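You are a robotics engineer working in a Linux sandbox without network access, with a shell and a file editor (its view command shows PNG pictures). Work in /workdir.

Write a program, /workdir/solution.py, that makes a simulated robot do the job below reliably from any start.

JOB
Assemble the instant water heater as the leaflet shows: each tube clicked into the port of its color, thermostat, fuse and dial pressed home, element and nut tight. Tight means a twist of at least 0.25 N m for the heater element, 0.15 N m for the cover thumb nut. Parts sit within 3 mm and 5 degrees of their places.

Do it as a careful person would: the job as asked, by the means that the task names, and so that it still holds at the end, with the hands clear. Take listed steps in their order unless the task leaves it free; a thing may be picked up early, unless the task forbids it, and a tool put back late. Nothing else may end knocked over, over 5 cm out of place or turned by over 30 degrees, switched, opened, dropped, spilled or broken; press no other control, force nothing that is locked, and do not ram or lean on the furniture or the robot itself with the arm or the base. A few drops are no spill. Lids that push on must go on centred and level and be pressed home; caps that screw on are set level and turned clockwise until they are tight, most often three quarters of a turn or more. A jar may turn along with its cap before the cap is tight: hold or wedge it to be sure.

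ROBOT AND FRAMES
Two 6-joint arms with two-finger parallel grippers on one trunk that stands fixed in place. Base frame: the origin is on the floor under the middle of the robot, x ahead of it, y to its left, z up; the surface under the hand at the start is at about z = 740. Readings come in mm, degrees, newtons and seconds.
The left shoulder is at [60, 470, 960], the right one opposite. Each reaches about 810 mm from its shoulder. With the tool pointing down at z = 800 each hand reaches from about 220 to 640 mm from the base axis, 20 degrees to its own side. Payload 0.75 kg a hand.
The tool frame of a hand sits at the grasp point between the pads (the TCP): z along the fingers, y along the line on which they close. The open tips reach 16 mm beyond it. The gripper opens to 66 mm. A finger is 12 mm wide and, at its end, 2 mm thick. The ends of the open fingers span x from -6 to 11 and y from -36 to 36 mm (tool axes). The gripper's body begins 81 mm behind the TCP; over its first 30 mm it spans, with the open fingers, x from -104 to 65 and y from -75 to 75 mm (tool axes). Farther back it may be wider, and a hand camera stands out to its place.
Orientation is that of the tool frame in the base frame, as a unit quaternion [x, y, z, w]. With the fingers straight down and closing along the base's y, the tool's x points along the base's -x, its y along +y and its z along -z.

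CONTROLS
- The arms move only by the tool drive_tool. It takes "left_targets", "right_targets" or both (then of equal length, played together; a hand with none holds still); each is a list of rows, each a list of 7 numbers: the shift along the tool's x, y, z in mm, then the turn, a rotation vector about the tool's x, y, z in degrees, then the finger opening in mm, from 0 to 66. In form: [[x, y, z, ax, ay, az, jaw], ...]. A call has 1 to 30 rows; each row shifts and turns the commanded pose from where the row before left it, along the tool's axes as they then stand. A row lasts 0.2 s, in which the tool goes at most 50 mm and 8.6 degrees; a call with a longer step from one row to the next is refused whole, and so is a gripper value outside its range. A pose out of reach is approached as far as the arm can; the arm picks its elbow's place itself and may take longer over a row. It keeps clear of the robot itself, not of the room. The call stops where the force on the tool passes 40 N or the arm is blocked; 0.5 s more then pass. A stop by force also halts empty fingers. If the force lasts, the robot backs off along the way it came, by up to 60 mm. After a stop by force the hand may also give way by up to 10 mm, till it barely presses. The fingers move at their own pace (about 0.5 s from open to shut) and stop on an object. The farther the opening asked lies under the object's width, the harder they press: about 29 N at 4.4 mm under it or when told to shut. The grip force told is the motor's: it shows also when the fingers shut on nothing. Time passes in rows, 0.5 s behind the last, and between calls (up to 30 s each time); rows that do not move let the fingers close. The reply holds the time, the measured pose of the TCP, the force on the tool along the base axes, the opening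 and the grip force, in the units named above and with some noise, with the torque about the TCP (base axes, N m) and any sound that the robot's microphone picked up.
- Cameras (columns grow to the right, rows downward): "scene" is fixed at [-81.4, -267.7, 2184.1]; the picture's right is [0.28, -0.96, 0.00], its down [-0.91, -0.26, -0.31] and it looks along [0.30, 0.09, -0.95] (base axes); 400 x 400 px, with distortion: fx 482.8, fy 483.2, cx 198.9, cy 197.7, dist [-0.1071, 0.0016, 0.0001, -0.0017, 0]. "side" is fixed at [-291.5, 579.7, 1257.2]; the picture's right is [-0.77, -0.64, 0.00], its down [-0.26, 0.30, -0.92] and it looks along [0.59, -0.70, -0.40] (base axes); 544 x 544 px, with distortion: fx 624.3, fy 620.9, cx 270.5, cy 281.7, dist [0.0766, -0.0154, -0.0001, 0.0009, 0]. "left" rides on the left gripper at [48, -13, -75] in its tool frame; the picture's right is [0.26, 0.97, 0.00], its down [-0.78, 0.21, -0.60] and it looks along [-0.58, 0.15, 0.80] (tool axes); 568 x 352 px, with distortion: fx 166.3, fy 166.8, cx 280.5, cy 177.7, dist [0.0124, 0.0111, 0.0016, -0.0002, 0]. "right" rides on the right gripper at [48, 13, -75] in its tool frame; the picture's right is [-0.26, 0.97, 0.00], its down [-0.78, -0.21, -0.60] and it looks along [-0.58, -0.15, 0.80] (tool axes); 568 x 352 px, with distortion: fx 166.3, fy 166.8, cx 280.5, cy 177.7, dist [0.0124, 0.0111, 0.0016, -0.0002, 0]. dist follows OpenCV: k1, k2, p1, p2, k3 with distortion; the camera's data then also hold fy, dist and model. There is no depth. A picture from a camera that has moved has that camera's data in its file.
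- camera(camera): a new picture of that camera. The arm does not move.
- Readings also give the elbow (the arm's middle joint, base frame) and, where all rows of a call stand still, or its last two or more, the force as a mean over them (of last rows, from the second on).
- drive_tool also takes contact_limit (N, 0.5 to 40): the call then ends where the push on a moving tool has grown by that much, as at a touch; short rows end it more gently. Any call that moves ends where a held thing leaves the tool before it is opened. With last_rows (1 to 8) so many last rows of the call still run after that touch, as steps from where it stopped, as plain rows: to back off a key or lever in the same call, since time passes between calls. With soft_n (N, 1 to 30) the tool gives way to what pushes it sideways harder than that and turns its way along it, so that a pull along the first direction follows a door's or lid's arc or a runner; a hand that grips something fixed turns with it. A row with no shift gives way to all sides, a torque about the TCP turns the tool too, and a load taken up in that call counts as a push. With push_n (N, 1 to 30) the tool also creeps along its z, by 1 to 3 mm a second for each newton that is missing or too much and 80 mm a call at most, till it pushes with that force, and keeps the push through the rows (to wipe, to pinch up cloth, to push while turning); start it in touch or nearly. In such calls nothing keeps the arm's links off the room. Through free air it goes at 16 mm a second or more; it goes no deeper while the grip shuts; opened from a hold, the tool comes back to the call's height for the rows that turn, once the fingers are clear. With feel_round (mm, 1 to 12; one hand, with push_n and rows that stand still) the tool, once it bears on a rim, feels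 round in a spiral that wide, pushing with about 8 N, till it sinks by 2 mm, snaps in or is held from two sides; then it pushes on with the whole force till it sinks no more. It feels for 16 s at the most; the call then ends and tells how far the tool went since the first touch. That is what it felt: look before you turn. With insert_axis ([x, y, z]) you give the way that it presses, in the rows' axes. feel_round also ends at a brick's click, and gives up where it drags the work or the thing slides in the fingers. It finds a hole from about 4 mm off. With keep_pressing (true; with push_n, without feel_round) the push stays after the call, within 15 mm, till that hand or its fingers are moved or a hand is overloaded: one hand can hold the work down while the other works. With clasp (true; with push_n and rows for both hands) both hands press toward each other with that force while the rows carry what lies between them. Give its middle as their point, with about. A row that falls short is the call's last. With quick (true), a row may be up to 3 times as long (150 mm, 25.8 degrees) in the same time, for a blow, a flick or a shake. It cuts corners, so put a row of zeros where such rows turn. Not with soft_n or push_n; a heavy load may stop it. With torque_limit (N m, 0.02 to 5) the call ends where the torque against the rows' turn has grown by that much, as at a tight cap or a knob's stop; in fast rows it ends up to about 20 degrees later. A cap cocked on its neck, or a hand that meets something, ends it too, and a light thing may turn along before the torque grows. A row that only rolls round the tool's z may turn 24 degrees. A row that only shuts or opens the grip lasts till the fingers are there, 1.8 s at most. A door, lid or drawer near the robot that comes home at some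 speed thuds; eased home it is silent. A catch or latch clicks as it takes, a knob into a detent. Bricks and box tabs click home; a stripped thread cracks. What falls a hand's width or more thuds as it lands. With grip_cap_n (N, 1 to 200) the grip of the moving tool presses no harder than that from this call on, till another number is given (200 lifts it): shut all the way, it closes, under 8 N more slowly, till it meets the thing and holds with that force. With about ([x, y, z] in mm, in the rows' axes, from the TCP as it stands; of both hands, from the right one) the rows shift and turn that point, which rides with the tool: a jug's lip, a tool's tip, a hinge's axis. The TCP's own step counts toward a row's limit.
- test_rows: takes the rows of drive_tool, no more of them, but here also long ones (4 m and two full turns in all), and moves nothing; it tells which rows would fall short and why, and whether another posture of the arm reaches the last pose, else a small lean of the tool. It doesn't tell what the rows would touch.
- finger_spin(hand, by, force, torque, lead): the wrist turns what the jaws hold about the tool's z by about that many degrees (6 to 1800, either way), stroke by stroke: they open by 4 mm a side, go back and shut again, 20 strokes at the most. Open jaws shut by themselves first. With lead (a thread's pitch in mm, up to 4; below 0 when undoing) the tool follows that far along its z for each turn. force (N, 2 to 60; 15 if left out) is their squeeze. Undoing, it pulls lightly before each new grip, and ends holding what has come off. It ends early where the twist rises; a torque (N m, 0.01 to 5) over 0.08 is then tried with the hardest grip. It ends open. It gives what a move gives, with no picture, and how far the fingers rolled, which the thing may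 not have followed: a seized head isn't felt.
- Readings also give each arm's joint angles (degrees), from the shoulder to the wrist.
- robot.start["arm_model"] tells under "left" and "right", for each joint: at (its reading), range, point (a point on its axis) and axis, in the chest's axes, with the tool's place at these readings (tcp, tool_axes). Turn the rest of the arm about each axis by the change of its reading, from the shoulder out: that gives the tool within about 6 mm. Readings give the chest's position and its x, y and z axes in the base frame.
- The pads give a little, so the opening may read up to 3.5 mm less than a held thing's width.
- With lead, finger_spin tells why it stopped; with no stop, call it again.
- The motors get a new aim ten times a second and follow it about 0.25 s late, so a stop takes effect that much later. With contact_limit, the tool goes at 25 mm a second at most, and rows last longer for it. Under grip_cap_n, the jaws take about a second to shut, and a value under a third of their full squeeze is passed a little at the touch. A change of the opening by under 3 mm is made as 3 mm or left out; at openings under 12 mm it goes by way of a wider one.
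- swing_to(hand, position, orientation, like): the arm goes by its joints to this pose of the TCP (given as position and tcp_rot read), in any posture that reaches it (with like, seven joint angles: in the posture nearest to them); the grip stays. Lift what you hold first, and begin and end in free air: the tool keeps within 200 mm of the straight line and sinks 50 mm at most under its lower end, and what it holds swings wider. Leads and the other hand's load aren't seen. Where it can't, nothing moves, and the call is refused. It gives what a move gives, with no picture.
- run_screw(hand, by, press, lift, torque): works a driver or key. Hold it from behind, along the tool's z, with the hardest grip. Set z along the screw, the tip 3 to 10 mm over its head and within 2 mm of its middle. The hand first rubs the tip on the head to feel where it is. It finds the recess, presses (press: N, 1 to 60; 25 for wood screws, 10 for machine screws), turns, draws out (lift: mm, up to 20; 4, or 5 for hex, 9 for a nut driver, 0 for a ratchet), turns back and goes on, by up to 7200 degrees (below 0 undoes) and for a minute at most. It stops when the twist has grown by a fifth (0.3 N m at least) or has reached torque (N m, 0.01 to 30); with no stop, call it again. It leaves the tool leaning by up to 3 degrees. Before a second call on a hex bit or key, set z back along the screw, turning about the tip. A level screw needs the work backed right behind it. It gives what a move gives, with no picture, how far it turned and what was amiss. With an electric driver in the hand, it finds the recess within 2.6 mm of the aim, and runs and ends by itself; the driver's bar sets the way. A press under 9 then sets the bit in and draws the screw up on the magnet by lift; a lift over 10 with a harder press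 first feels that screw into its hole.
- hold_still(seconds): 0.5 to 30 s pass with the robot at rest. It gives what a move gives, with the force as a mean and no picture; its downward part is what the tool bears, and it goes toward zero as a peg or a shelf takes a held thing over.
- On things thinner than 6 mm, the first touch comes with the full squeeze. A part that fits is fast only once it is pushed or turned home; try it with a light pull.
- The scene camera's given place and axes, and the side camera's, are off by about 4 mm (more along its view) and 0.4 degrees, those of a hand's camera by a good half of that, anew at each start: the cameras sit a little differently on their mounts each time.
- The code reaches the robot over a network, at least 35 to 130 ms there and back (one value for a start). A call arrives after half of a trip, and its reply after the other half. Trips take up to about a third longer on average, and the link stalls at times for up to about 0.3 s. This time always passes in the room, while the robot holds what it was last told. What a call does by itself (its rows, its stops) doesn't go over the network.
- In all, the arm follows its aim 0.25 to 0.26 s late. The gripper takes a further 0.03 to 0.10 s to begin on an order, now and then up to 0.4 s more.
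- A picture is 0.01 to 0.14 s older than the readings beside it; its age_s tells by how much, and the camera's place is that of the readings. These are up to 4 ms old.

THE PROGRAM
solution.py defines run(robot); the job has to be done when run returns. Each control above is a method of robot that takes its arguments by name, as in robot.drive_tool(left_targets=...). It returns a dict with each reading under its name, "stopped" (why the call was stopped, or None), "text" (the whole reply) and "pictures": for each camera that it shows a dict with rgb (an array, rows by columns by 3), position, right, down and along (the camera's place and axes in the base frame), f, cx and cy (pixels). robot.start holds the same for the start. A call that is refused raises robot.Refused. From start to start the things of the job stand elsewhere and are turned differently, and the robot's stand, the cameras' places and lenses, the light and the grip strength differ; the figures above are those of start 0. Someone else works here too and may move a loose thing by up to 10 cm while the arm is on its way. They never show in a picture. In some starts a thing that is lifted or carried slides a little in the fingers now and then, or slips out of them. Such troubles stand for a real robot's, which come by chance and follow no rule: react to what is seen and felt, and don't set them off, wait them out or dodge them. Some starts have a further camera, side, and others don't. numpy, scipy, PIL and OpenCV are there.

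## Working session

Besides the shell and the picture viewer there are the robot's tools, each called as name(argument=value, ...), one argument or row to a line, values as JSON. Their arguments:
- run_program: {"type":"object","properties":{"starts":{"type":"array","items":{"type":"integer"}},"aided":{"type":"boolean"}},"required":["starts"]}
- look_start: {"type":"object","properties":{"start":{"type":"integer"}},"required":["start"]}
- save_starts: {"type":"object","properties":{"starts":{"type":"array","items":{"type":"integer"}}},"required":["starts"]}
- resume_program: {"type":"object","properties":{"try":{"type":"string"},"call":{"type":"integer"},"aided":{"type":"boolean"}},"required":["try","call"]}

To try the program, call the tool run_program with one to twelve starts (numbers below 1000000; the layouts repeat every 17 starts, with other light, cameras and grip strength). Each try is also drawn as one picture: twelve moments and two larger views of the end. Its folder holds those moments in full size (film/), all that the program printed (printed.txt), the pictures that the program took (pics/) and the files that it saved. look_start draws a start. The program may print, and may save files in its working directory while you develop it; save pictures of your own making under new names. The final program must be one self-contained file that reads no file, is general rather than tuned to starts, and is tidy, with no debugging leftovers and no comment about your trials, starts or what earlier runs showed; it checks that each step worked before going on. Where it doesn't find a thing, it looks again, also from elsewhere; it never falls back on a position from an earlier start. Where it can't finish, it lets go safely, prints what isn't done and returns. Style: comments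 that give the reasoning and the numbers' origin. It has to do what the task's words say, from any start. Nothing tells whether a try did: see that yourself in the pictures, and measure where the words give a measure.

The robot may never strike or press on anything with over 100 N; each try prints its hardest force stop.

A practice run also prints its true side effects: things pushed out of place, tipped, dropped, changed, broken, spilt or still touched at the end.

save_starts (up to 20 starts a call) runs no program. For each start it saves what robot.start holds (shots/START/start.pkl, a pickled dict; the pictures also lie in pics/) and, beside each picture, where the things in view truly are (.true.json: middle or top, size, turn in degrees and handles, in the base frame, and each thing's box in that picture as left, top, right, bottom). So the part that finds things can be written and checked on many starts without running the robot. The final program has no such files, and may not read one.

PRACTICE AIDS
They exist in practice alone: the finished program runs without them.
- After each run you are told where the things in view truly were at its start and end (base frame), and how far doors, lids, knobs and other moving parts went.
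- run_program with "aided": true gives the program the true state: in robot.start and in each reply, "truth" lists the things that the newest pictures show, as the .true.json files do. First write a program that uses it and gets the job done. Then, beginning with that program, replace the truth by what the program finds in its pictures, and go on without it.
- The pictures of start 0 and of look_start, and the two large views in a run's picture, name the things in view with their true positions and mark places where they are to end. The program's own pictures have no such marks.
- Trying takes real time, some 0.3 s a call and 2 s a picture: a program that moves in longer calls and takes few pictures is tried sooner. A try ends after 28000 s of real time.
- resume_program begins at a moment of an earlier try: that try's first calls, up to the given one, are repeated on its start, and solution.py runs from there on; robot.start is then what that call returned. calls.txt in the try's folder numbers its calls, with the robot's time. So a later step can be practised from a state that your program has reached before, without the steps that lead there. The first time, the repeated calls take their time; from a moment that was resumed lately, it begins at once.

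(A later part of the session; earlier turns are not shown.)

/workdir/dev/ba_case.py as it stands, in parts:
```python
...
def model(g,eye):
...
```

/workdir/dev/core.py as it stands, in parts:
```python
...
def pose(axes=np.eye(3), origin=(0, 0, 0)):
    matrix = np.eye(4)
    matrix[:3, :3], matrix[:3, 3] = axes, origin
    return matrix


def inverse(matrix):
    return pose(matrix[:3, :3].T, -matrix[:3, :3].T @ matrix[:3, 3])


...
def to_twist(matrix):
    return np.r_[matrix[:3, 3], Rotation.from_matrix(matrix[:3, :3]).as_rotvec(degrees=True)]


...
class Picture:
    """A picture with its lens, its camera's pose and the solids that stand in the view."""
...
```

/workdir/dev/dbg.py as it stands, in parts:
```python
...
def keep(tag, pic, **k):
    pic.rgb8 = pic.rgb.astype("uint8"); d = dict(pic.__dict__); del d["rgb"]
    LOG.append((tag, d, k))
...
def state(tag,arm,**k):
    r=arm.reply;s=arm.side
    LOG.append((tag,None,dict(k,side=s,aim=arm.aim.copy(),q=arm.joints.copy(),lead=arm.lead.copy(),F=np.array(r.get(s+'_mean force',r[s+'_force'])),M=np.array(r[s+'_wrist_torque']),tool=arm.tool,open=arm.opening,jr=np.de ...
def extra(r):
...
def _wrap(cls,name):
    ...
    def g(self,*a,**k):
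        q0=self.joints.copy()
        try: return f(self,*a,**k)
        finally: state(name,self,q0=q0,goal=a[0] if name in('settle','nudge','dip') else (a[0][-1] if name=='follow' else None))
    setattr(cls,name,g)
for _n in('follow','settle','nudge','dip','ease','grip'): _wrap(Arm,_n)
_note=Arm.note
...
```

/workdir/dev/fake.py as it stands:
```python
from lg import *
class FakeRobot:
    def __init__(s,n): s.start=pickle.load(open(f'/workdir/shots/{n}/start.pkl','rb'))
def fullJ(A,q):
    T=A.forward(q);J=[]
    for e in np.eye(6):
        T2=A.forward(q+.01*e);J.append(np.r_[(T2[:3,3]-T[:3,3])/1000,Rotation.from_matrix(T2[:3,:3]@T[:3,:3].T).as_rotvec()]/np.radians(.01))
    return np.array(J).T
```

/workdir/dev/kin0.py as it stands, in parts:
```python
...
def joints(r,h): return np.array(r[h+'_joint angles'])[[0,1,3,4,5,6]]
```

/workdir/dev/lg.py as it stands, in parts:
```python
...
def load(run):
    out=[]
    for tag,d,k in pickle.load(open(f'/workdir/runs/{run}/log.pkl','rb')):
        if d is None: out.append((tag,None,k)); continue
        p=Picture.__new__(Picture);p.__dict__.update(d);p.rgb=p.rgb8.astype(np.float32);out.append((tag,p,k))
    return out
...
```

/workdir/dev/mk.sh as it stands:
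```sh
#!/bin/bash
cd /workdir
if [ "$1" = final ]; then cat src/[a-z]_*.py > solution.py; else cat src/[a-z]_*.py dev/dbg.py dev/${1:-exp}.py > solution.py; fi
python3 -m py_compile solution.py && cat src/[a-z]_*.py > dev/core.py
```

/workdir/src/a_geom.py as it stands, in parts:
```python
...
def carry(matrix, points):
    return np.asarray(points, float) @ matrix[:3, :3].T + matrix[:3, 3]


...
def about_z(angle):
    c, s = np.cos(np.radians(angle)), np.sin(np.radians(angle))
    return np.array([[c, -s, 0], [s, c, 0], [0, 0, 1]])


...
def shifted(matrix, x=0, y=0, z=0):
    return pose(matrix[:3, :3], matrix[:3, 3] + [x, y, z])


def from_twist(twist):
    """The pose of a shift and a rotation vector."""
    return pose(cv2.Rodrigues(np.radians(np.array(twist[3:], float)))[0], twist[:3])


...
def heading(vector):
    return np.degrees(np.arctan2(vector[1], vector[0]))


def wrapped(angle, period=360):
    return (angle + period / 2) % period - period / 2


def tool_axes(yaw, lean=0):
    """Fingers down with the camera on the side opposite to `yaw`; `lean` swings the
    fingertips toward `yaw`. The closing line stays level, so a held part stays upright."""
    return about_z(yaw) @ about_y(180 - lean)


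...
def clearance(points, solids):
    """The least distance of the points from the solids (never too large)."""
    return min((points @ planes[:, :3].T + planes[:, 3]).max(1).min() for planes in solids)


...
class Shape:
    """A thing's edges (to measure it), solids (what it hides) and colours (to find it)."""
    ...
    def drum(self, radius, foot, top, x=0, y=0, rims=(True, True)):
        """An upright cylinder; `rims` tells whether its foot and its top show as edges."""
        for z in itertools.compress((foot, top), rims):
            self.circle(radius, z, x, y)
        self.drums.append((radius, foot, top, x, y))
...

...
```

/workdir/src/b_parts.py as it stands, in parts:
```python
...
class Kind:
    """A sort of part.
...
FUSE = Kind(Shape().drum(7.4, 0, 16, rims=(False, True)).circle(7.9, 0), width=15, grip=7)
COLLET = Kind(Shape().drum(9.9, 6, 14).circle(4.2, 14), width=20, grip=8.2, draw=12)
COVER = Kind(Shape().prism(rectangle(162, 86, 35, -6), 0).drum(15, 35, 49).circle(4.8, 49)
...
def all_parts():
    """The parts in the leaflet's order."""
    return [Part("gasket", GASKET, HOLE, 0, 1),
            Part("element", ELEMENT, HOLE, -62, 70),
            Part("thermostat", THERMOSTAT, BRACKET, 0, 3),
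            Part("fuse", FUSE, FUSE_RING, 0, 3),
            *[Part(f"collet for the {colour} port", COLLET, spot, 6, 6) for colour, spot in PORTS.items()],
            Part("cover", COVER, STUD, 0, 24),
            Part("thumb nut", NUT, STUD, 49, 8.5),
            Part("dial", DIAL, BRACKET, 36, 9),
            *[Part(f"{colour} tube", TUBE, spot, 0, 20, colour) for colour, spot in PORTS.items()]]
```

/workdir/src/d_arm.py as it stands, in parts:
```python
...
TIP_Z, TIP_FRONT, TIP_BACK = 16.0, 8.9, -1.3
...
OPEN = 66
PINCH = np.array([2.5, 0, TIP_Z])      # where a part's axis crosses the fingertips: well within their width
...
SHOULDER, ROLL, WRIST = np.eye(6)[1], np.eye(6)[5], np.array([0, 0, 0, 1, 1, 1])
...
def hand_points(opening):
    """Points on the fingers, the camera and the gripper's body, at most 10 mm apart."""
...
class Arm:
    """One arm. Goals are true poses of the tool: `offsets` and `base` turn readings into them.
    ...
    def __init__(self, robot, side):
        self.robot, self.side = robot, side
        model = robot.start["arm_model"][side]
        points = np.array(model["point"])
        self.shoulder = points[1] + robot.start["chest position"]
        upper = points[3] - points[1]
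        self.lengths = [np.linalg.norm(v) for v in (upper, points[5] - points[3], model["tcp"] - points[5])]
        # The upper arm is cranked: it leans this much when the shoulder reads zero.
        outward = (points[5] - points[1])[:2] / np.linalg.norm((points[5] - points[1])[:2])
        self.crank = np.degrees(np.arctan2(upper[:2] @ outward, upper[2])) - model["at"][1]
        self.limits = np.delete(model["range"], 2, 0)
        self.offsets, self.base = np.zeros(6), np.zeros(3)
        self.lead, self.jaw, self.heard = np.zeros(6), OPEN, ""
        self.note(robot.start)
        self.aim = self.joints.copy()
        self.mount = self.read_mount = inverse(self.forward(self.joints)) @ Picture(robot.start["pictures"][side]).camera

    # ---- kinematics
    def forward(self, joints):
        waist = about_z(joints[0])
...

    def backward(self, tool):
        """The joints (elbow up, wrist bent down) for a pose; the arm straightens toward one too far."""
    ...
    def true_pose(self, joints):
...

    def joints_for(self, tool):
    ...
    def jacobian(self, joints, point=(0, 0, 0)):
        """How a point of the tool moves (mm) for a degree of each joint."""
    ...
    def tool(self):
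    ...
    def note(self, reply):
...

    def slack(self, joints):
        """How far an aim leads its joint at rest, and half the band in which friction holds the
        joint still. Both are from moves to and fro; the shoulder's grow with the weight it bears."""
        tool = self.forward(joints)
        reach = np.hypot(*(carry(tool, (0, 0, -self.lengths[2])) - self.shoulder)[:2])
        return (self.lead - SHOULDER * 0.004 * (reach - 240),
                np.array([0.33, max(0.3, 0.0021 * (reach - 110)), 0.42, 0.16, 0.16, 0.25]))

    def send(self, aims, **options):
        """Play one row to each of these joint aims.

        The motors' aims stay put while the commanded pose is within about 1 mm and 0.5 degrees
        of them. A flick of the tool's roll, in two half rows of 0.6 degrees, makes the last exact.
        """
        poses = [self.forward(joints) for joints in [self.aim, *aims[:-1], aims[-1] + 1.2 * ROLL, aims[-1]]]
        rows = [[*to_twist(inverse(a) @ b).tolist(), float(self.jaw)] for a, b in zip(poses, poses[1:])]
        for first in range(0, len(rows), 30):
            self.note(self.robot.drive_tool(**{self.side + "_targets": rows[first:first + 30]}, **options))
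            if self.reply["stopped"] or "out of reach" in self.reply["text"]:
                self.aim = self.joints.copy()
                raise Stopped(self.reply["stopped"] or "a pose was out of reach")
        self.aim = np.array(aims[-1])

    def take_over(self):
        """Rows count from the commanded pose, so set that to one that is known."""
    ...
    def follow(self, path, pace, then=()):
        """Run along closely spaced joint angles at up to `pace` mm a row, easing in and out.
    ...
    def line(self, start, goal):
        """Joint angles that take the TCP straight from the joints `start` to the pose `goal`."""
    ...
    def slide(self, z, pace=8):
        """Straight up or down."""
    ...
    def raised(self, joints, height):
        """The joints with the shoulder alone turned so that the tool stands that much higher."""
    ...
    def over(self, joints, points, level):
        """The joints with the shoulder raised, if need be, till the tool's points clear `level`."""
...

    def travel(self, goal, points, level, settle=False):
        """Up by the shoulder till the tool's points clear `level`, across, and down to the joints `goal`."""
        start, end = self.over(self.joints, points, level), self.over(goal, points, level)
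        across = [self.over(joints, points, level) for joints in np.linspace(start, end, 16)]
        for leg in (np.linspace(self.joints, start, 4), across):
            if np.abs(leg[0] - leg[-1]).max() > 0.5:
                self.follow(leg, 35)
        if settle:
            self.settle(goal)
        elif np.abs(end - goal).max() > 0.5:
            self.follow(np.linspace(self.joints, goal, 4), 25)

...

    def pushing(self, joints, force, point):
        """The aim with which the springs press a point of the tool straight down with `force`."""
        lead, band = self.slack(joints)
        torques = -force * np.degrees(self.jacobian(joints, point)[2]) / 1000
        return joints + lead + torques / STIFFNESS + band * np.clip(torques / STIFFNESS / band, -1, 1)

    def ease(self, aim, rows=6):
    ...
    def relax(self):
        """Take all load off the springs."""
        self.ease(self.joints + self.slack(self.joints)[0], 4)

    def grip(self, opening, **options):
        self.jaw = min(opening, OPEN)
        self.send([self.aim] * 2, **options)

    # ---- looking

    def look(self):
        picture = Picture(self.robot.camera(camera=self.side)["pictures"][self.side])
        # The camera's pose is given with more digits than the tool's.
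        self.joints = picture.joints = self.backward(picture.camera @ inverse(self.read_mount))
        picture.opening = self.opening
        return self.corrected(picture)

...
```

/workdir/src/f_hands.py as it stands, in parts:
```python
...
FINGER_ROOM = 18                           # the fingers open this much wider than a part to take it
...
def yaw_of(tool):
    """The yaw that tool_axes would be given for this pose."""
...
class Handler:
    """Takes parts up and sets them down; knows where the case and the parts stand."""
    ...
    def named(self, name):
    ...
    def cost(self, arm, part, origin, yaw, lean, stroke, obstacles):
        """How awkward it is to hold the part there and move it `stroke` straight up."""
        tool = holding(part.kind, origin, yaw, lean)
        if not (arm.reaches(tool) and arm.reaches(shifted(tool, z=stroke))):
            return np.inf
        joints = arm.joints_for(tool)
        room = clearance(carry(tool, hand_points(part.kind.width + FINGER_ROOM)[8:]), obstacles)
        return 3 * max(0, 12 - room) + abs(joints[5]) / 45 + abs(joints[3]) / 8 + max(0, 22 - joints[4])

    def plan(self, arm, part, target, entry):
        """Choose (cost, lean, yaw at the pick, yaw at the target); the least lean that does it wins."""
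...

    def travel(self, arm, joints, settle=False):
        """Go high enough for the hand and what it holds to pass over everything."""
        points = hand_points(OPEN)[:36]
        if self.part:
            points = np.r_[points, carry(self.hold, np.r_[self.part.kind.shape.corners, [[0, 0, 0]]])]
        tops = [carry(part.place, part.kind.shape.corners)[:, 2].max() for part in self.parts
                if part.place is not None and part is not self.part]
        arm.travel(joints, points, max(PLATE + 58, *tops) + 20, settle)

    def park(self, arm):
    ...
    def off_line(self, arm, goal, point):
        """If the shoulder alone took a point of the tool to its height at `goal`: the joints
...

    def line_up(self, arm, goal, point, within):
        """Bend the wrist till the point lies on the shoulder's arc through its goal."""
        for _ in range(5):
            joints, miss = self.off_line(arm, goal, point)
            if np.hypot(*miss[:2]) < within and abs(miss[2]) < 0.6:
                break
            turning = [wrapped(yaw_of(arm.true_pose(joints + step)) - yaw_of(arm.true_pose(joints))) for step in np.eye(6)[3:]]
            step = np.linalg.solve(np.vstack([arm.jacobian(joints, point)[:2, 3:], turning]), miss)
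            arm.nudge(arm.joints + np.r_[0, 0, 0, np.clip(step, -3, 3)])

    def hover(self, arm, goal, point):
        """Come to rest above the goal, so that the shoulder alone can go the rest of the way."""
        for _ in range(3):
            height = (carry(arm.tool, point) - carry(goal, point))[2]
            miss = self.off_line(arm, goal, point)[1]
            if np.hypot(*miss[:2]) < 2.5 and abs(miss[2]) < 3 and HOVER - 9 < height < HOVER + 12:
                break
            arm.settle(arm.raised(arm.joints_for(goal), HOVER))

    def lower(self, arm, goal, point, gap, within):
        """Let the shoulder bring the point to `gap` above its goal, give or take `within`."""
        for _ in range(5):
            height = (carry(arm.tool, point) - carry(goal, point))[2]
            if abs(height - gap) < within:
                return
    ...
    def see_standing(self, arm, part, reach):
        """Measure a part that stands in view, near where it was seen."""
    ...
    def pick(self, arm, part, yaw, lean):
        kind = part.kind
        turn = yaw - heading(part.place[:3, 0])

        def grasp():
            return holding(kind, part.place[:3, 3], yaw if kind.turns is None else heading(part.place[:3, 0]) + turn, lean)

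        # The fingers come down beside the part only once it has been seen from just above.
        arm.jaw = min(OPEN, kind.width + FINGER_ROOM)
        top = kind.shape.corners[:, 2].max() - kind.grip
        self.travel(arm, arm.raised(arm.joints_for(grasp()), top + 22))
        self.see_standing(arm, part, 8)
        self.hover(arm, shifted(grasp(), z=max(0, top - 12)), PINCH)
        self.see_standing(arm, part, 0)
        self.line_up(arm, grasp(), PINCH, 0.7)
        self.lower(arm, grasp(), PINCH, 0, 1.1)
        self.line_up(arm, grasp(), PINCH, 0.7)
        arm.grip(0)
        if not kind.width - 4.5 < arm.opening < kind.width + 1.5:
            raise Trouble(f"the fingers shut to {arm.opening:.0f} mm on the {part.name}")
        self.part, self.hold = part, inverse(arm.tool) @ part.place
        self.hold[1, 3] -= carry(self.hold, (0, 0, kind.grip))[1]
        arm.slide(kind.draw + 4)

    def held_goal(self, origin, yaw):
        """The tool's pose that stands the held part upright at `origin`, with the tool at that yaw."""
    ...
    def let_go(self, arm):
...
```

View /workdir/v/a.png

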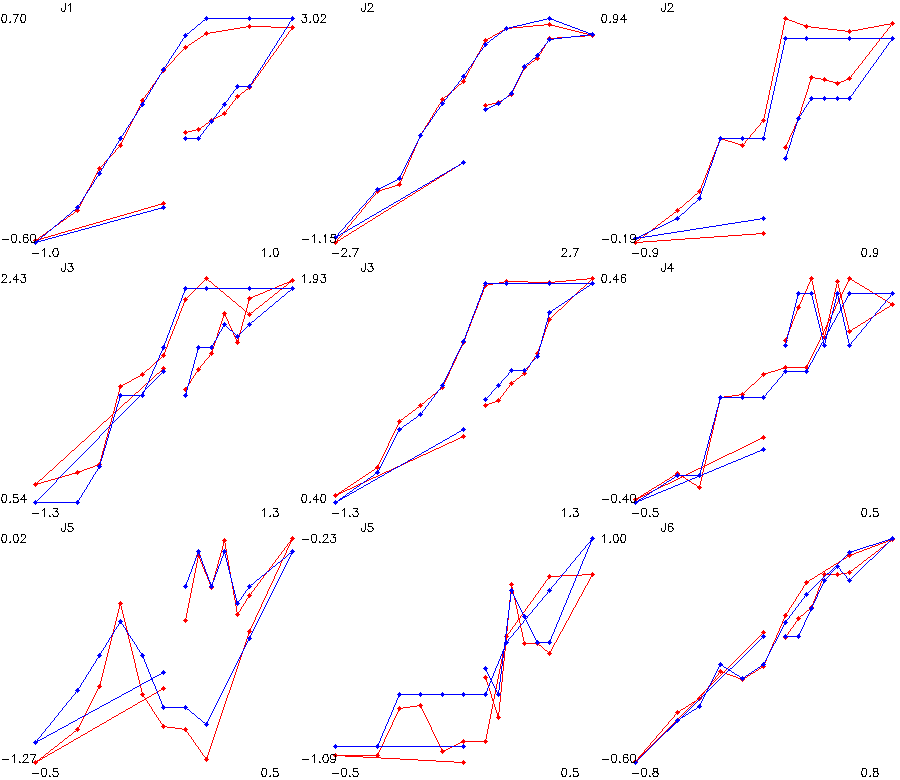

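```bash
cd /workdir/dev && cat > t2.py <<'E'
from fake import *
import sys
A=Arm(FakeRobot(3),'right')
for run in('012_start3','011_start3'):
  L=load(run)
  for j in (5,0,4):
    S=[k for t,p,k in L if t=='step%d'%j][:14]
    print(run,j)
    for k in S: print('  %.2f'%(k['aim'][j]-S[0]['aim'][j]),(k['jr']-k['aim']).round(2),(to_twist(inverse(A.forward(k['aim']))@A.forward(k['q']))).round(1))
E
python3 t2.py
```

```text
012_start3 5
  0.00 [ 0.    0.52  1.84  0.2  -0.76  0.17] [ 2.7  0.5 15.2 -0.2  1.5  0.2]
  0.08 [ 0.    0.52  2.04 -0.2  -0.86  0.1 ] [ 3.1 -0.5 15.8  0.2  1.7  0.2]
  0.15 [ 0.    0.52  2.04 -0.2  -0.66  0.22] [ 3.5 -0.7 15.9  0.2  1.9  0.2]
  0.22 [ 0.    0.52  2.04 -0.2  -0.76  0.35] [ 3.2 -0.7 15.9  0.2  1.8  0.4]
  0.30 [ 0.    0.52  2.04 -0.2  -0.76  0.37] [ 3.2 -0.7 15.8  0.2  1.8  0.3]
  0.37 [ 0.    0.52  2.04 -0.2  -0.76  0.2 ] [ 3.2 -0.6 15.7  0.3  1.7  0.2]
  0.62 [ 0.    0.52  1.94 -0.2  -0.66  0.25] [ 3.6 -0.5 15.6  0.2  1.9  0.2]
  0.37 [ 0.    0.52  1.94 -0.2  -0.56  0.4 ] [ 3.5 -0.5 15.5  0.2  1.8  0.4]
  0.12 [ 0.    0.52  2.04  0.   -0.96  0.35] [ 2.4  0.4 15.7  0.   1.6  0.4]
  0.00 [ 0.    0.52  2.04  0.   -1.06  0.27] [ 2.3  0.3 15.7  0.   1.6  0.3]
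  -0.12 [ 0.    0.52  2.14  0.2  -0.76  0.1 ] [ 3.6  0.8 16.1 -0.2  1.9  0.1]
  -0.25 [ 0.    0.52  2.04  0.   -0.56  0.12] [ 4.3  0.4 15.6 -0.   2.   0.1]
  -0.38 [ 0.    0.52  1.94 -0.2  -0.86  0.35] [ 2.5 -0.6 14.8  0.1  1.5  0.3]
  -0.50 [ 0.    0.52  1.94 -0.1  -0.46  0.17] [ 4.   0.  14.9  0.1  1.9  0.2]
012_start3 0
  0.00 [-0.16  1.52  0.44  0.    0.44  0.3 ] [ 2.4 -1.5 16.2  0.1  2.3  0.5]
  0.10 [-0.26  1.42  0.74  0.   -0.16  0.4 ] [ 1.3 -1.9 17.5 -0.   1.9  0.7]
  0.20 [-0.26  1.42  0.64  0.    0.14  0.4 ] [ 2.4 -2.3 17.1 -0.   2.1  0.7]
  0.30 [-0.26  1.42  0.74  0.    0.14  0.4 ] [ 2.5 -2.8 17.6 -0.   2.3  0.8]
  0.40 [-0.26  1.42  0.64  0.    0.24  0.3 ] [ 2.5 -2.8 16.6 -0.   2.3  0.6]
  0.50 [-0.36  1.42  0.94  0.   -0.06  0.3 ] [ 2.2 -3.2 18.3 -0.   2.3  0.7]
  0.83 [-0.29  1.42  0.74  0.    0.24  0.2 ] [ 2.7 -3.4 17.8  0.1  2.3  0.6]
  0.50 [0.04 1.42 0.74 0.   0.24 0.3 ] [ 2.8 -0.3 17.4  0.1  2.3  0.4]
  0.17 [0.37 1.42 0.34 0.   0.44 0.4 ] [ 2.5  2.8 15.4 -0.   2.3  0.2]
  0.00 [ 0.44  1.42  1.04  0.   -0.06  0.2 ] [ 2.7  3.6 18.6 -0.1  2.3 -0.1]
  -0.16 [0.4  1.42 0.64 0.   0.24 0.5 ] [ 2.5  3.9 16.4 -0.   2.3  0.1]
  -0.33 [ 0.36  1.42  0.64  0.    0.24 -0.  ] [ 2.5  3.8 16.4 -0.1  2.3 -0.5]
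  -0.49 [ 0.33  1.42  0.84  0.   -0.36 -0.  ] [ 1.3  2.7 17.4 -0.   1.8 -0.4]
  -0.66 [ 0.29  1.32  0.84  0.   -0.46  0.1 ] [ 0.5  3.  17.3  0.   1.7 -0.2]
012_start3 4
  0.00 [ 0.    0.62  1.34  0.1  -0.34  0.1 ] [ 2.6 -0.1 12.6 -0.1  1.5  0.2]
  0.05 [ 0.    0.62  1.44 -0.1  -0.19  0.2 ] [ 3.8 -0.5 13.5  0.1  1.9  0.3]
  0.10 [ 0.    0.62  1.44  0.   -0.44  0.3 ] [ 2.5 -0.  13.5  0.   1.6  0.4]
  0.14 [ 0.    0.62  1.54  0.   -0.28  0.2 ] [ 3.3 -0.4 14.2 -0.   1.9  0.2]
  0.19 [ 0.    0.62  1.74  0.2  -0.63  0.2 ] [ 3.   0.3 15.1 -0.2  1.7  0.3]
  0.24 [ 0.    0.62  1.74 -0.2  -0.58  0.2 ] [ 2.8 -0.7 15.   0.2  1.7  0.2]
  0.40 [ 0.    0.62  1.34 -0.1  -0.54  0.3 ] [ 1.8 -0.6 12.8  0.1  1.4  0.4]
  0.24 [ 0.    0.62  1.64  0.   -0.88  0.3 ] [ 1.5  0.1 14.3  0.   1.4  0.3]
  0.08 [ 0.    0.62  2.14  0.1  -1.22  0.2 ] [ 2.1  0.1 16.7 -0.1  1.4  0.2]
  0.00 [ 0.    0.62  2.14  0.1  -1.04  0.2 ] [ 2.5  0.2 16.7 -0.1  1.6  0.2]
  -0.08 [ 0.    0.62  2.14  0.1  -0.96  0.2 ] [ 2.8  0.2 16.6 -0.1  1.7  0.2]
  -0.16 [ 0.    0.62  2.14  0.1  -0.58  0.1 ] [ 4.1 -0.  16.6 -0.1  2.   0.2]
  -0.24 [ 0.    0.62  1.74 -0.2  -0.3   0.4 ] [ 4.  -0.5 14.9  0.2  2.1  0.5]
  -0.32 [ 0.    0.62  1.74  0.1  -0.42  0.1 ] [ 3.7  0.1 14.5 -0.1  1.8  0.2]
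011_start3 5
  0.00 [ 0.    0.82  0.84  0.   -0.26 -0.13] [ 1.2 -0.3 11.7  0.1  1.3 -0.1]
  0.12 [ 0.    0.82  0.84  0.   -0.26 -0.25] [ 1.2 -0.3 11.8  0.1  1.3 -0.2]
  0.20 [ 0.    0.82  0.84  0.   -0.26 -0.23] [ 1.3 -0.2 11.9  0.1  1.3 -0.3]
  0.28 [ 0.    0.82  0.84  0.   -0.26 -0.3 ] [ 1.3 -0.2 12.   0.1  1.3 -0.3]
  0.35 [ 0.    0.82  0.84  0.   -0.16 -0.38] [ 1.6 -0.2 12.1  0.   1.5 -0.4]
  0.42 [ 0.    0.82  0.84  0.2  -0.16 -0.25] [ 1.6  0.3 12.1 -0.2  1.4 -0.3]
  -0.12 [ 0.    0.82  1.04  0.1  -0.26  0.1 ] [ 1.8  0.3 13.1 -0.1  1.6  0.1]
  -0.25 [ 0.    0.82  1.24  0.1  -0.66  0.02] [ 1.5  0.  14.2 -0.1  1.4  0.2]
  -0.38 [ 0.    0.82  1.24  0.1  -0.56  0.15] [ 1.6  0.  14.2 -0.1  1.4  0.3]
  -0.45 [ 0.    0.82  1.24  0.1  -0.56  0.22] [ 1.6  0.  14.2 -0.1  1.4  0.4]
  -0.53 [ 0.    0.82  1.24  0.1  -0.56  0.3 ] [ 1.6  0.  14.2 -0.1  1.4  0.5]
  -0.60 [ 0.    0.82  1.24  0.1  -0.56  0.37] [ 1.7  0.1 14.3 -0.1  1.4  0.5]
  -0.68 [ 0.    0.82  1.24  0.1  -0.36  0.15] [ 2.3  0.2 14.3 -0.1  1.6  0.3]
  -0.12 [ 0.    0.82  1.24  0.1  -0.46 -0.4 ] [ 2.   0.1 14.2 -0.1  1.6 -0.3]
011_start3 0
  0.00 [-0.16  1.22  0.44 -0.1   0.14 -0.2 ] [ 1.6 -1.8 14.6  0.1  1.8 -0. ]
  0.17 [-0.33  1.22  0.54 -0.1   0.04 -0.1 ] [ 1.4 -3.3 14.6  0.1  1.8  0.2]
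  0.26 [-0.23  1.22  0.54 -0.1   0.04  0.1 ] [ 1.3 -2.7 14.5  0.1  1.8  0.4]
  0.36 [-0.23  1.22  0.54 -0.1  -0.06  0.2 ] [ 1.2 -2.5 14.5  0.1  1.7  0.4]
  0.46 [-0.13  1.22  0.54 -0.1  -0.16  0.2 ] [ 1.1 -1.7 14.9  0.1  1.7  0.3]
  0.56 [-0.23  1.22  0.64 -0.1  -0.16  0.2 ] [ 1.1 -2.3 14.9  0.1  1.7  0.4]
  -0.16 [ 0.5   1.22  0.84 -0.1  -0.36  0.1 ] [ 1.   4.3 15.8  0.1  1.6 -0.3]
  -0.33 [ 0.46  1.22  0.94 -0.2  -0.46  0.1 ] [ 1.   4.2 16.3  0.2  1.7 -0.2]
  -0.49 [ 0.43  1.22  0.94 -0.2  -0.26 -0.  ] [ 1.6  3.5 16.4  0.2  1.8 -0.3]
  -0.59 [ 0.43  1.22  0.94 -0.2   0.04 -0.  ] [ 2.3  3.1 16.2  0.2  2.1 -0.4]
  -0.69 [ 0.53  1.22  0.84 -0.2   0.04 -0.  ] [ 2.2  3.9 16.1  0.2  2.1 -0.5]
  -0.79 [ 0.43  1.22  0.84 -0.2   0.04 -0.  ] [ 2.5  3.3 16.   0.2  2.1 -0.3]
  -0.89 [ 0.53  1.22  0.84 -0.2   0.04 -0.  ] [ 2.8  3.7 15.9  0.2  2.1 -0.4]
  -0.16 [-0.3   1.22  0.84  0.1   0.04 -0.1 ] [ 2.5 -2.2 15.8 -0.1  2.   0.2]
011_start3 4
  0.00 [-0.1   0.72  1.24 -0.1  -0.54 -0.  ] [ 1.7 -0.8 13.3  0.   1.4  0.2]
  0.08 [-0.1   0.72  1.24 -0.1  -0.62 -0.  ] [ 1.5 -0.8 13.4  0.   1.3  0.2]
  0.13 [-0.1   0.72  1.24 -0.1  -0.67 -0.  ] [ 1.3 -0.8 13.3  0.   1.3  0.2]
  0.18 [-0.1   0.72  1.24 -0.1  -0.72 -0.  ] [ 1.1 -0.7 13.4  0.   1.2  0.2]
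  0.22 [-0.1   0.72  1.24 -0.1  -0.76 -0.  ] [ 1.  -0.7 13.5  0.   1.2  0.2]
  0.27 [-0.1   0.72  1.14 -0.2  -0.11 -0.  ] [ 3.  -1.1 12.8  0.2  1.7  0.2]
  -0.08 [ 0.    0.72  1.04  0.1  -0.06 -0.  ] [ 2.9  0.  12.6 -0.1  1.7  0.1]
  -0.16 [ 0.    0.72  0.94  0.1   0.02 -0.  ] [ 2.6 -0.  11.9 -0.1  1.6  0.1]
  -0.24 [ 0.    0.72  0.84  0.1   0.1  -0.  ] [ 2.7 -0.  11.8 -0.1  1.7  0.1]
  -0.29 [ 0.    0.72  0.84  0.1   0.15 -0.  ] [ 2.9 -0.  11.7 -0.1  1.7  0.2]
  -0.34 [ 0.    0.82  0.84  0.1   0.2  -0.  ] [ 3.  -0.1 11.7 -0.1  1.7  0.1]
  -0.38 [ 0.    0.82  0.74  0.1   0.14 -0.  ] [ 2.6 -0.1 11.7 -0.1  1.6  0.1]
  -0.43 [ 0.    0.82  0.74  0.1   0.09 -0.  ] [ 2.8 -0.1 11.7 -0.1  1.7  0.1]
  -0.08 [ 0.    0.82  0.74  0.1  -0.46 -0.  ] [ 0.4 -0.1 11.7 -0.2  1.1  0.1]
```

```bash
cd /workdir && python3 - <<'E'
s=open('src/d_arm.py').read()
new='''        """Play one row to each of these joint aims."""
        poses = [self.forward(joints) for joints in [self.aim, *aims]]
'''
old='''        """Play one row to each of these joint aims.

        The motors' aims stay put while the commanded pose is within about 1 mm and 0.5 degrees
        of them. A flick of the tool's roll, in two half rows of 0.6 degrees, makes the last exact.
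        """
        poses = [self.forward(joints) for joints in [self.aim, *aims[:-1], aims[-1] + 1.2 * ROLL, aims[-1]]]
'''
assert old in s
s=s.replace(old,new)
open('src/d_arm.py','w').write(s)
E
dev/mk.sh exp2; cd dev; cat > t2.py <<'E'
from fake import *
for run,n in(('011_start3',3),('012_start3',3),('011_start21',4)):
  L=load(run)
  for side in('right','left'):
    A=Arm(FakeRobot(n),side)
    S=[k for t,p,k in L if t=='sag' and k['side']==side]
    Q=np.array([k['jr'] for k in S]);D=np.array([k['aim']-k['jr'] for k in S])
    u=np.sin(np.radians(Q[:,1]+A.crank));f=np.sin(np.radians(Q[:,1]+Q[:,2]));h=np.sin(np.radians(Q[:,1]+Q[:,2]+Q[:,4]))
    if run=='011_start3' and side=='right': print(np.c_[u,f,h,D].round(2))
    out=''
    for j,X in((1,np.c_[u,f,h]),(2,np.c_[f,h]),(4,np.c_[h])):
        c=np.linalg.lstsq(X,D[:,j],rcond=None)[0];out+=' J%d %s rms %.2f'%(j+1,c,np.std(D[:,j]-X@c))
    print(run,side,out,'mean',D.mean(0)[[0,3,4,5]])
E
python3 t2.py
```

```text
[[ 0.03  0.97 -0.    0.   -0.59 -0.61  0.2   0.16 -0.3 ]
 [ 0.03  0.97  0.    0.   -0.49 -0.51  0.1   0.16  0.1 ]
 [ 0.5   1.   -0.    0.   -1.06 -0.65 -0.    0.07 -0.2 ]
 [ 0.49  1.   -0.01 -0.2  -0.86 -0.55  0.1  -0.33  0.  ]
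 [ 0.79  0.99 -0.01 -0.2  -1.22 -0.64 -0.   -0.34  0.1 ]
 [ 0.79  0.99 -0.    0.   -1.32 -0.44  0.2  -0.14  0.2 ]
 [ 0.77  1.    0.42 -0.1  -1.33 -1.08  0.    0.22 -0.  ]
 [ 0.77  1.    0.41 -0.   -1.23 -1.38  0.1   0.32 -0.3 ]
 [ 0.64  0.95 -0.01  0.   -1.24 -0.75 -0.1   0.13  0.2 ]
 [ 0.64  0.94 -0.01  0.   -1.24 -0.85 -0.1   0.13  0.2 ]
 [ 0.19  0.74  0.49 -0.1  -0.77 -0.67 -0.    0.08  0.3 ]
 [ 0.19  0.74  0.49  0.   -0.87 -0.67 -0.    0.08  0.2 ]
 [ 0.02  0.78 -0.01  0.1  -0.53 -0.6  -0.    0.23  0.4 ]
 [ 0.02  0.78 -0.01 -0.1  -0.53 -0.6   0.2   0.23 -0.1 ]
 [ 0.42  0.85 -0.26 -0.2  -1.07 -0.54  0.    0.14  0.  ]
 [ 0.41  0.85 -0.26 -0.1  -0.77 -0.54  0.1   0.14  0.1 ]]
011_start3 right  J2 [-0.86 -0.62 -0.18] rms 0.11 J3 [-0.71 -0.63] rms 0.16 J5 [0.24] rms 0.18 mean [-0.06  0.05  0.08  0.06]
011_start3 left  J2 [-0.88 -0.67 -0.15] rms 0.11 J3 [-0.87 -0.45] rms 0.20 J5 [0.32] rms 0.23 mean [-24.01  -0.09   0.19   0.02]
012_start3 right  J2 [-0.92 -0.45  0.05] rms 0.17 J3 [-0.95 -0.49] rms 0.55 J5 [0.32] rms 0.42 mean [-0.09  0.09  0.21 -0.31]
012_start3 left  J2 [-0.96 -0.66 -0.27] rms 0.10 J3 [-0.79 -0.14] rms 0.15 J5 [-0.18] rms 0.22 mean [-24.04  -0.04   0.1    0.19]
011_start21 right  J2 [-0.62 -0.73  0.18] rms 0.12 J3 [-0.8  -0.34] rms 0.15 J5 [0.11] rms 0.20 mean [-0.09  0.16  0.13 -0.14]
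011_start21 left  J2 [-0.56 -0.81 -0.36] rms 0.12 J3 [-0.91 -0.09] rms 0.21 J5 [-0.08] rms 0.31 mean [-23.89   0.01   0.2    0.07]
```

```bash
cd /workdir && python3 - <<'E'
s=open('src/d_arm.py').read()
a=s.index('    def slack(self, joints):');b=s.index('    def send(self')
s=s[:a]+'''    def slack(self, joints):
        """How far an aim leads its joint at rest, and half the band in which friction holds the
        joint still. Both are from moves to and fro; they grow with the weight a joint bears."""
        upper, fore = np.sin(np.radians([joints[1] + self.crank, joints[1] + joints[2]]))
        hand = self.forward(joints * [0, 1, 1, 1, 1, 1])[0, 2]
        shoulder, elbow = 0.8 * upper + 0.66 * fore + 0.2 * hand, 0.78 * fore + 0.35 * hand
        return np.array([0, -shoulder, -elbow, 0, 0.1, 0]), np.array([0.33, 0.6 * max(shoulder, 0.5), 0.42, 0.16, 0.16, 0.25])

'''+s[b:]
s=s.replace("self.lead, self.jaw, self.heard = np.zeros(6), OPEN, \"\"","self.jaw, self.heard = OPEN, \"\"")
a=s.index('    def travel(self, goal');b=s.index('    def pushing(self')
s=s[:a]+'''    def travel(self, goal, points, level):
        """Up by the shoulder till the tool's points clear `level`, across, and down to the joints `goal`."""
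        start, end = self.over(self.joints, points, level), self.over(goal, points, level)
        across = [self.over(joints, points, level) for joints in np.linspace(start, end, 16)]
        for leg in (np.linspace(self.joints, start, 4), across):
            if np.abs(leg[0] - leg[-1]).max() > 0.5:
                self.follow(leg, 35)
        if np.abs(self.joints - goal).max() > 0.3:
            self.follow(np.linspace(self.joints, goal, 4), 25)

    def steady(self):
        """The aim that holds all joints where they are; the shoulder's stays, ready to go on."""
        return np.where(SHOULDER, self.aim, self.joints + self.slack(self.joints)[0])

    def nudge(self, step):
        """Turn the wrist's light joints by `step`, in swings that die away and so shake their friction out."""
        middle, swing = self.steady() + step, WRIST * [0, 0, 0, 0.3, -0.3, 0.4]
        self.send([middle + swing * size for size in (1.5, -1.5, 1, -1, 0)])

    def dip(self, depth, onward=False, pace=3):
        """Go down (or up) by the shoulder alone, while friction keeps the other joints where they are.
        Going `onward`, the shoulder's friction is already taken up."""
        lead, band = self.slack(self.joints)
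        way = self.raised(self.joints, -depth) - self.joints
        start = self.aim if onward else np.where(SHOULDER, self.joints + lead + np.sign(depth) * band, self.steady())
        shares = np.linspace(0, 1, int(abs(depth) / pace) + 3)[1:]
        self.send([start + way * share * (2 - share) for share in shares])

    def circle(self, point, radius, turns=3):
        """Let the wrist's aim lead a point of the tool round a level spiral, out to `radius` and back."""
        bending = np.linalg.inv(self.jacobian(self.joints, point)[:2, 3:5])
        shares = np.linspace(0, 1, 7 * turns + 1)[1:]
        spiral = radius * np.minimum(1, 1.3 * np.sin(np.pi * shares)) * np.exp(2j * np.pi * turns * shares)
        self.send([self.aim + np.r_[0, 0, 0, bending @ [spot.real, spot.imag], 0] for spot in spiral])

'''+s[b:]
s=s.replace('''        # The camera's pose is given with more digits than the tool's.
        self.joints = picture.joints = self.backward(picture.camera @ inverse(self.read_mount))
        picture.opening = self.opening
''','''        # The camera's pose is given with more digits than the tool's.
        self.joints = picture.joints = self.backward(picture.camera @ inverse(self.read_mount))
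        picture.opening = self.opening
''')
open('src/d_arm.py','w').write(s)
E
python3 - <<'E'
import pickle,numpy as np
np.set_printoptions(suppress=True,precision=5,linewidth=200)
import sys;sys.path.insert(0,'/workdir/dev')
from fake import *
for n in (0,3,4,9):
  for side in('left','right'):
    A=Arm(FakeRobot(n),side);print(n,side,A.lengths,A.crank,A.shoulder,np.round(to_twist(A.read_mount),2))
print(FakeRobot(3).start['pictures']['right'].keys(), {k:v for k,v in FakeRobot(3).start['pictures']['right'].items() if k!='rgb'})
print(FakeRobot(3).start['arm_model']['right'])
E
```

```text
0 left [np.float64(305.8631229815062), np.float64(299.9539464651198), np.float64(199.75419895461522)] 11.23126960429913 [ 60.  470.  959.9] [ 49.38 -12.09 -75.26 -31.23 -24.01  72.43]
0 right [np.float64(305.801798555862), np.float64(300.0970009846816), np.float64(199.73705214606528)] 11.215128260251014 [  60.  -470.   959.9] [ 48.42  12.6  -75.6  -25.87 -33.48 100.86]
3 left [np.float64(305.8860735633448), np.float64(300.01283305885437), np.float64(199.75953043597193)] 11.219528454219379 [ 59.9 470.  960.1] [ 47.13 -11.42 -75.11 -31.05 -23.98  72.39]
3 right [np.float64(305.8935926102409), np.float64(300.0038999746503), np.float64(199.74010613795116)] 11.23048478673038 [  59.9 -470.   960.1] [ 47.16  13.05 -75.44 -25.61 -33.22 100.83]
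4 left [np.float64(305.8213530805199), np.float64(300.0314816815062), np.float64(199.76378550678297)] 11.236054236995791 [ 60.1 469.9 959.9] [ 48.97 -14.28 -75.32 -31.27 -23.97  72.43]
4 right [np.float64(305.835920061722), np.float64(299.9792492823462), np.float64(199.74058175543598)] 11.238122652414017 [  60.1 -470.1  959.9] [ 48.31  12.05 -75.22 -25.81 -33.35 100.8 ]
9 left [np.float64(305.7947677773444), np.float64(300.03361478341054), np.float64(199.75950540587547)] 11.225750877712862 [ 59.9 469.9 960. ] [ 49.59 -12.36 -75.26 -31.16 -23.89  72.5 ]
9 right [np.float64(305.90089898527594), np.float64(300.0615436872909), np.float64(199.73287160605284)] 11.221939136045119 [  59.9 -470.1  960. ] [ 48.18  12.79 -75.14 -25.66 -33.35 100.8 ]
dict_keys(['position', 'right', 'down', 'along', 'f', 'cx', 'cy', 'fy', 'dist', 'model', 'age_s', 'rgb']) {'position': array([ 317.8, -404.9, 1170.4]), 'right': array([ 0.26,  0.97, -0.01]), 'down': array([ 0.79, -0.2 ,  0.58]), 'along': array([ 0.56, -0.16, -0.81]), 'f': 166.3, 'cx': 280.5, 'cy': 177.7, 'fy': 166.8, 'dist': array([ 0.01,  0.01,  0.  , -0.  ,  0.  ]), 'model': 'radial', 'age_s': 0.095}
{'at': [9.7, -8.72, 0.0, 93.29, -0.07, 96.59, 9.68], 'range': [[-175.0, 175.0], [-104.0, 70.0], [0.0, 0.0], [2.0, 178.0], [-175.0, 175.0], [-105.0, 126.0], [-175.0, 175.0]], 'point': [[60.0, -470.0, -48.1], [60.0, -470.0, 0.0], [60.0, -470.0, 0.0], [73.2, -467.7, 305.6], [269.5, -434.2, 324.5], [367.6, -417.4, 333.9], [365.5, -417.9, 229.2]], 'axis': [[0.0, 0.0, 1.0], [-0.1685, 0.9857, 0.0], [0.0, 0.0, 0.0], [-0.1685, 0.9857, 0.0], [0.9813, 0.1677, 0.0946], [-0.1683, 0.9857, -0.0012], [-0.0197, -0.0046, -0.9998]], 'slides': [False, False, False, False, False, False, False], 'tcp': [363.7, -418.3, 134.2], 'tool_axes': [[-0.9998, 0.0007, 0.0189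], [0.0006, 1.0, -0.0046], [-0.0189, -0.0046, -0.9998]]}
```

```bash
cd /workdir && python3 - <<'E'
import sys;sys.path.insert(0,'/workdir/dev')
from fake import *
np.set_printoptions(suppress=True,precision=3,linewidth=200)
for n in (0,3,4,9):
  for side in('left','right'):
    F=FakeRobot(n);A=Arm(F,side);m=F.start['arm_model'][side]
    T=pose(Rotation.from_matrix(np.array(m['tool_axes']).T).as_matrix(),np.add(m['tcp'],F.start['chest position']))
    print(n,side,to_twist(inverse(A.forward(A.joints))@T),to_twist(inverse(T)@Picture(F.start['pictures'][side]).camera))
print(F.start['pictures']['right']['along'].tolist())
E
```

```text
0 left [ 0.098 -0.005  0.201 -0.049  0.049 -0.023] [ 49.349 -11.999 -75.432 -31.215 -24.086  72.425]
0 right [ 0.102 -0.1   -0.098 -0.058 -0.08   0.04 ] [ 48.222  12.739 -75.555 -25.765 -33.457 100.816]
3 left [ 0.099 -0.201 -0.003  0.049 -0.02  -0.014] [ 47.008 -11.276 -75.109 -31.074 -23.935  72.419]
3 right [ 0.002  0.099 -0.101 -0.081  0.052  0.036] [ 47.239  13.022 -75.281 -25.613 -33.316 100.762]
4 left [-0.102 -0.101  0.097 -0.069 -0.028 -0.044] [ 49.044 -14.051 -75.456 -31.191 -24.002  72.459]
4 right [-0.102 -0.199  0.099 -0.057 -0.052 -0.026] [ 48.342  12.343 -75.353 -25.715 -33.373 100.814]
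9 left [ 0.243 -0.027 -0.061 -0.02   0.034  0.029] [ 49.388 -12.334 -75.17  -31.166 -23.921  72.46 ]
9 right [-0.003 -0.098  0.201  0.029 -0.034  0.02 ] [ 48.144  12.835 -75.379 -25.655 -33.293 100.791]
[0.5639, -0.158, -0.8106]
```

```bash
cd /workdir && python3 - <<'E'
s=open('src/d_arm.py').read()
a=s.index('    def dip(self, depth');b=s.index('    def circle(self')
s=s[:a]+'''    def dip(self, depth, pace=3):
        """Go down (or up) by the shoulder alone, while friction keeps the other joints where they are.

        From rest this takes up only most of the friction and so falls short; going on, it is exact.
        """
        lead, band = self.slack(self.joints)
        rest, way = self.joints + lead, self.raised(self.joints, -depth) - self.joints
        taken = max(np.sign(depth) * (self.aim - rest)[1], 0.6 * band[1])
        start = rest + SHOULDER * np.sign(depth) * taken
        shares = np.linspace(0, 1, int(abs(depth) / pace) + 3)[1:]
        self.send([start + way * share * (2 - share) for share in shares])

'''+s[b:]
s=s.replace('''        self.mount = self.read_mount = inverse(self.forward(self.joints)) @ Picture(robot.start["pictures"][side]).camera
''','''        tool = pose(np.transpose(model["tool_axes"]), np.add(model["tcp"], robot.start["chest position"]))
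        self.mount = self.read_mount = from_twist(to_twist(inverse(tool) @ Picture(robot.start["pictures"][side]).camera))
''')
open('src/d_arm.py','w').write(s)

s=open('src/a_geom.py').read()
s=s.replace('''    """The least distance of the points from the solids (never too large)."""
    return min((points @ planes[:, :3].T + planes[:, 3]).max(1).min() for planes in solids)''','''    """Each point's distance from the nearest solid (never too large)."""
    return np.min([(points @ planes[:, :3].T + planes[:, 3]).max(1) for planes in solids], 0)''')
open('src/a_geom.py','w').write(s)

s=open('src/f_hands.py').read()
s=s.replace('''        room = clearance(carry(tool, hand_points(part.kind.width + FINGER_ROOM)[8:]), obstacles)
        return 3 * max(0, 12 - room) + abs(joints[5]) / 45''','''        points = hand_points(part.kind.width + FINGER_ROOM)
        wanted = np.minimum(12, 0.3 * (TIP_Z - points[:, 2]))
        crowding = np.max(wanted - clearance(carry(tool, points), obstacles))
        return 3 * max(0, crowding) + abs(joints[5]) / 45''')
s=s.replace("def travel(self, arm, joints, settle=False):","def travel(self, arm, joints):").replace("+ 20, settle)","+ 20)")
a=s.index('    def line_up(self');b=s.index('    # ---- looking')
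s=s[:a]+'''    def line_up(self, arm, goal, point, within):
        """Bring the point onto the shoulder's arc through its goal: the last 3 mm with the wrist."""
        for _ in range(3):
            joints, miss = self.off_line(arm, goal, point)
            if np.abs(joints - arm.joints_for(goal))[:3].max() < 0.45 and np.hypot(*miss[:2]) < 4:
                break
            arm.follow(np.linspace(arm.joints, arm.joints_for(goal) + SHOULDER * (arm.joints - joints), 4), 8)
        for _ in range(3):
            joints, miss = self.off_line(arm, goal, point)
            if np.hypot(*miss[:2]) < within and abs(miss[2]) < 0.7:
                break
            turning = [wrapped(yaw_of(arm.true_pose(joints + step)) - yaw_of(arm.true_pose(joints))) for step in np.eye(6)[3:]]
            step = np.linalg.solve(np.vstack([arm.jacobian(joints, point)[:2, 3:], turning]), miss)
            arm.nudge(np.r_[0, 0, 0, np.clip(step, -3, 3)])

    def lower(self, arm, goal, point, gap, within):
        """Let the shoulder bring the point to `gap` above its goal, give or take `within`."""
        for _ in range(6):
            depth = (carry(arm.tool, point) - carry(goal, point))[2] - gap
            if abs(depth) < within:
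                return
            arm.dip(depth - 2 if depth > 6 or depth < 0 else depth)

'''+s[b:]
s=s.replace('''        self.hover(arm, shifted(grasp(), z=max(0, top - 12)), PINCH)
        self.see_standing(arm, part, 0)
        self.line_up(arm, grasp(), PINCH, 0.7)
        self.lower(arm, grasp(), PINCH, 0, 1.1)
        self.line_up(arm, grasp(), PINCH, 0.7)
''','''        self.line_up(arm, grasp(), PINCH, 3)
        self.lower(arm, grasp(), PINCH, top + 5, 3)
        self.see_standing(arm, part, 0)
        self.line_up(arm, grasp(), PINCH, 1)
        self.lower(arm, grasp(), PINCH, 0, 1)
''')
open('src/f_hands.py','w').write(s)

s=open('src/b_parts.py').read()
s=s.replace("COLLET = Kind(Shape().drum(9.9, 6, 14).circle(4.2, 14), width=20, grip=8.2, draw=12)","COLLET = Kind(Shape().drum(9.9, 9, 14).circle(4.2, 14), width=20, grip=10, draw=12)")
s=s.replace("COLLET, spot, 6, 6)","COLLET, spot, 3, 9)").replace("TUBE, spot, 0, 20, colour)","TUBE, spot, -3, 20, colour)")
open('src/b_parts.py','w').write(s)

s=open('dev/dbg.py').read()
s=s.replace("lead=arm.lead.copy(),","").replace("for _n in('follow','settle','nudge','dip','ease','grip')","for _n in('follow','circle','nudge','dip','ease','grip')").replace("('settle','nudge','dip')","('nudge','dip')")
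a=open('dev/exp.py').read()
s+=a[:a.index('def approach')]
s+='''
def sideview(H,holder,other,tag):
    """look at the held part from the other hand"""
    sg=1 if holder is H.right else -1
    h=H.part.kind.shape.corners[:,2].max()
    foot=np.array([300,-40*sg,1040-h])
    H.travel(holder,holder.joints_for(H.held_goal(foot,heading(foot-holder.shoulder))))
    tgt=H.foot(holder)+[0,0,min(h/2,20)]
    yaw=heading(tgt-other.shoulder);ax=tool_axes(yaw,62)
    part,H.part=H.part,None
    g=pose(ax,tgt-ax@[20,0,H.side_gap])
    far=shifted(g,*(about_z(yaw)@[-60,0,10]))
    H.travel(other,other.joints_for(far));other.follow(other.line(other.joints,g),20)
    pic=other.look();keep(tag,pic,name=part.name,place=holder.tool@H.hold,other=holder.tool)
    other.follow(other.line(other.joints,far),20);H.park(other);H.part=part
Handler.side_gap=55
'''
open('dev/dbg.py','w').write(s)
E
cat > dev/exp.py <<'E'
def approach(H,arm,part,yaw,off=(0,0)):
    goal=lambda:H.held_goal(carry(H.case@part.seat,(*off,part.entry)),yaw)
    point=lambda:H.hold[:3,3]
    H.travel(arm,arm.raised(arm.joints_for(goal()),16))
    ok=snap(H,arm,'hover')
    H.line_up(arm,goal(),point(),2);H.lower(arm,goal(),point(),6,2)
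    ok=snap(H,arm,'near')
    H.line_up(arm,goal(),point(),.6);H.lower(arm,goal(),point(),3,1.5)
    return goal,point
def show(t,H,arm,part):
    a,b=rel(H,arm,part);print(' ',t,a.round(1),b.round(1),'Fz',arm.reply[arm.side+'_force'][2])
def touch(H,arm,part,over=4):
    arm.dip(rel(H,arm,part)[0][2]-part.entry+over);show('touch',H,arm,part)
    return rel(H,arm,part)[0][2]<part.entry-2
def press(H,arm,part,forces):
    for f in forces:
        d=rel(H,arm,part)[0][2]
        q=arm.joints_for(shifted(arm.tool,z=-np.clip(d,0,6)))
        arm.ease(arm.pushing(q,f,H.hold[:3,3]));show('push%d'%f,H,arm,part)
    snap(H,arm,'home');show('seen',H,arm,part)
def feel(H,arm,part,n=8,w=4):
    ax=arm.tool[:3,:3].T@[0,0,-1]
    arm.note(arm.robot.drive_tool(right_targets=[[0]*6+[0]]*3,push_n=n,feel_round=w,insert_axis=ax.tolist()));arm.aim=arm.joints+arm.slack(arm.joints)[0]
    state('feel',arm);show('feel',H,arm,part)
def main(robot):
    H=setup(robot,True);R=H.right
    for k,nm in enumerate(('collet for the blue port','collet for the white port','collet for the red port','blue tube','white tube','red tube')):
      try:
        part=H.named(nm);c,lean,y0,y1=H.plan(R,part,H.case@part.seat,part.entry);print(nm,round(c,1),lean,round(y0),round(y1))
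        H.pick(R,part,y0,lean)
        if k in(0,3): snap(H,R,'held') if 0 else None;sideview(H,R,H.left,'side')
        off=[(2.2,0),(0,2.2),(-1.2,0)][k%3]
        approach(H,R,part,y1,off)
        if not touch(H,R,part):
            if k%3==1: feel(H,R,part)
            else:
              for r in(2.5,4,5.5):
                R.circle(H.hold[:3,3],r);show('circle%.1f'%r,H,R,part)
                if rel(H,R,part)[0][2]<part.entry-2: break
        snap(H,R,'found');show('seen',H,R,part)
        if rel(H,R,part)[0][2]>part.entry-2:
            R.dip(-10);approach(H,R,part,y1);touch(H,R,part)
        press(H,R,part,(8,16,24,30) if 'collet' in nm else (1,2,4,8,14,20))
        H.let_go(R);part.fitted=True;R.take_over();snap(H,R,'after')
      except Trouble as e:
        print('TROUBLE',e);H.part=None;R.grip(50);R.slide(30)
    H.park(R)
E
dev/mk.sh exp
```

```text
(no output)
```

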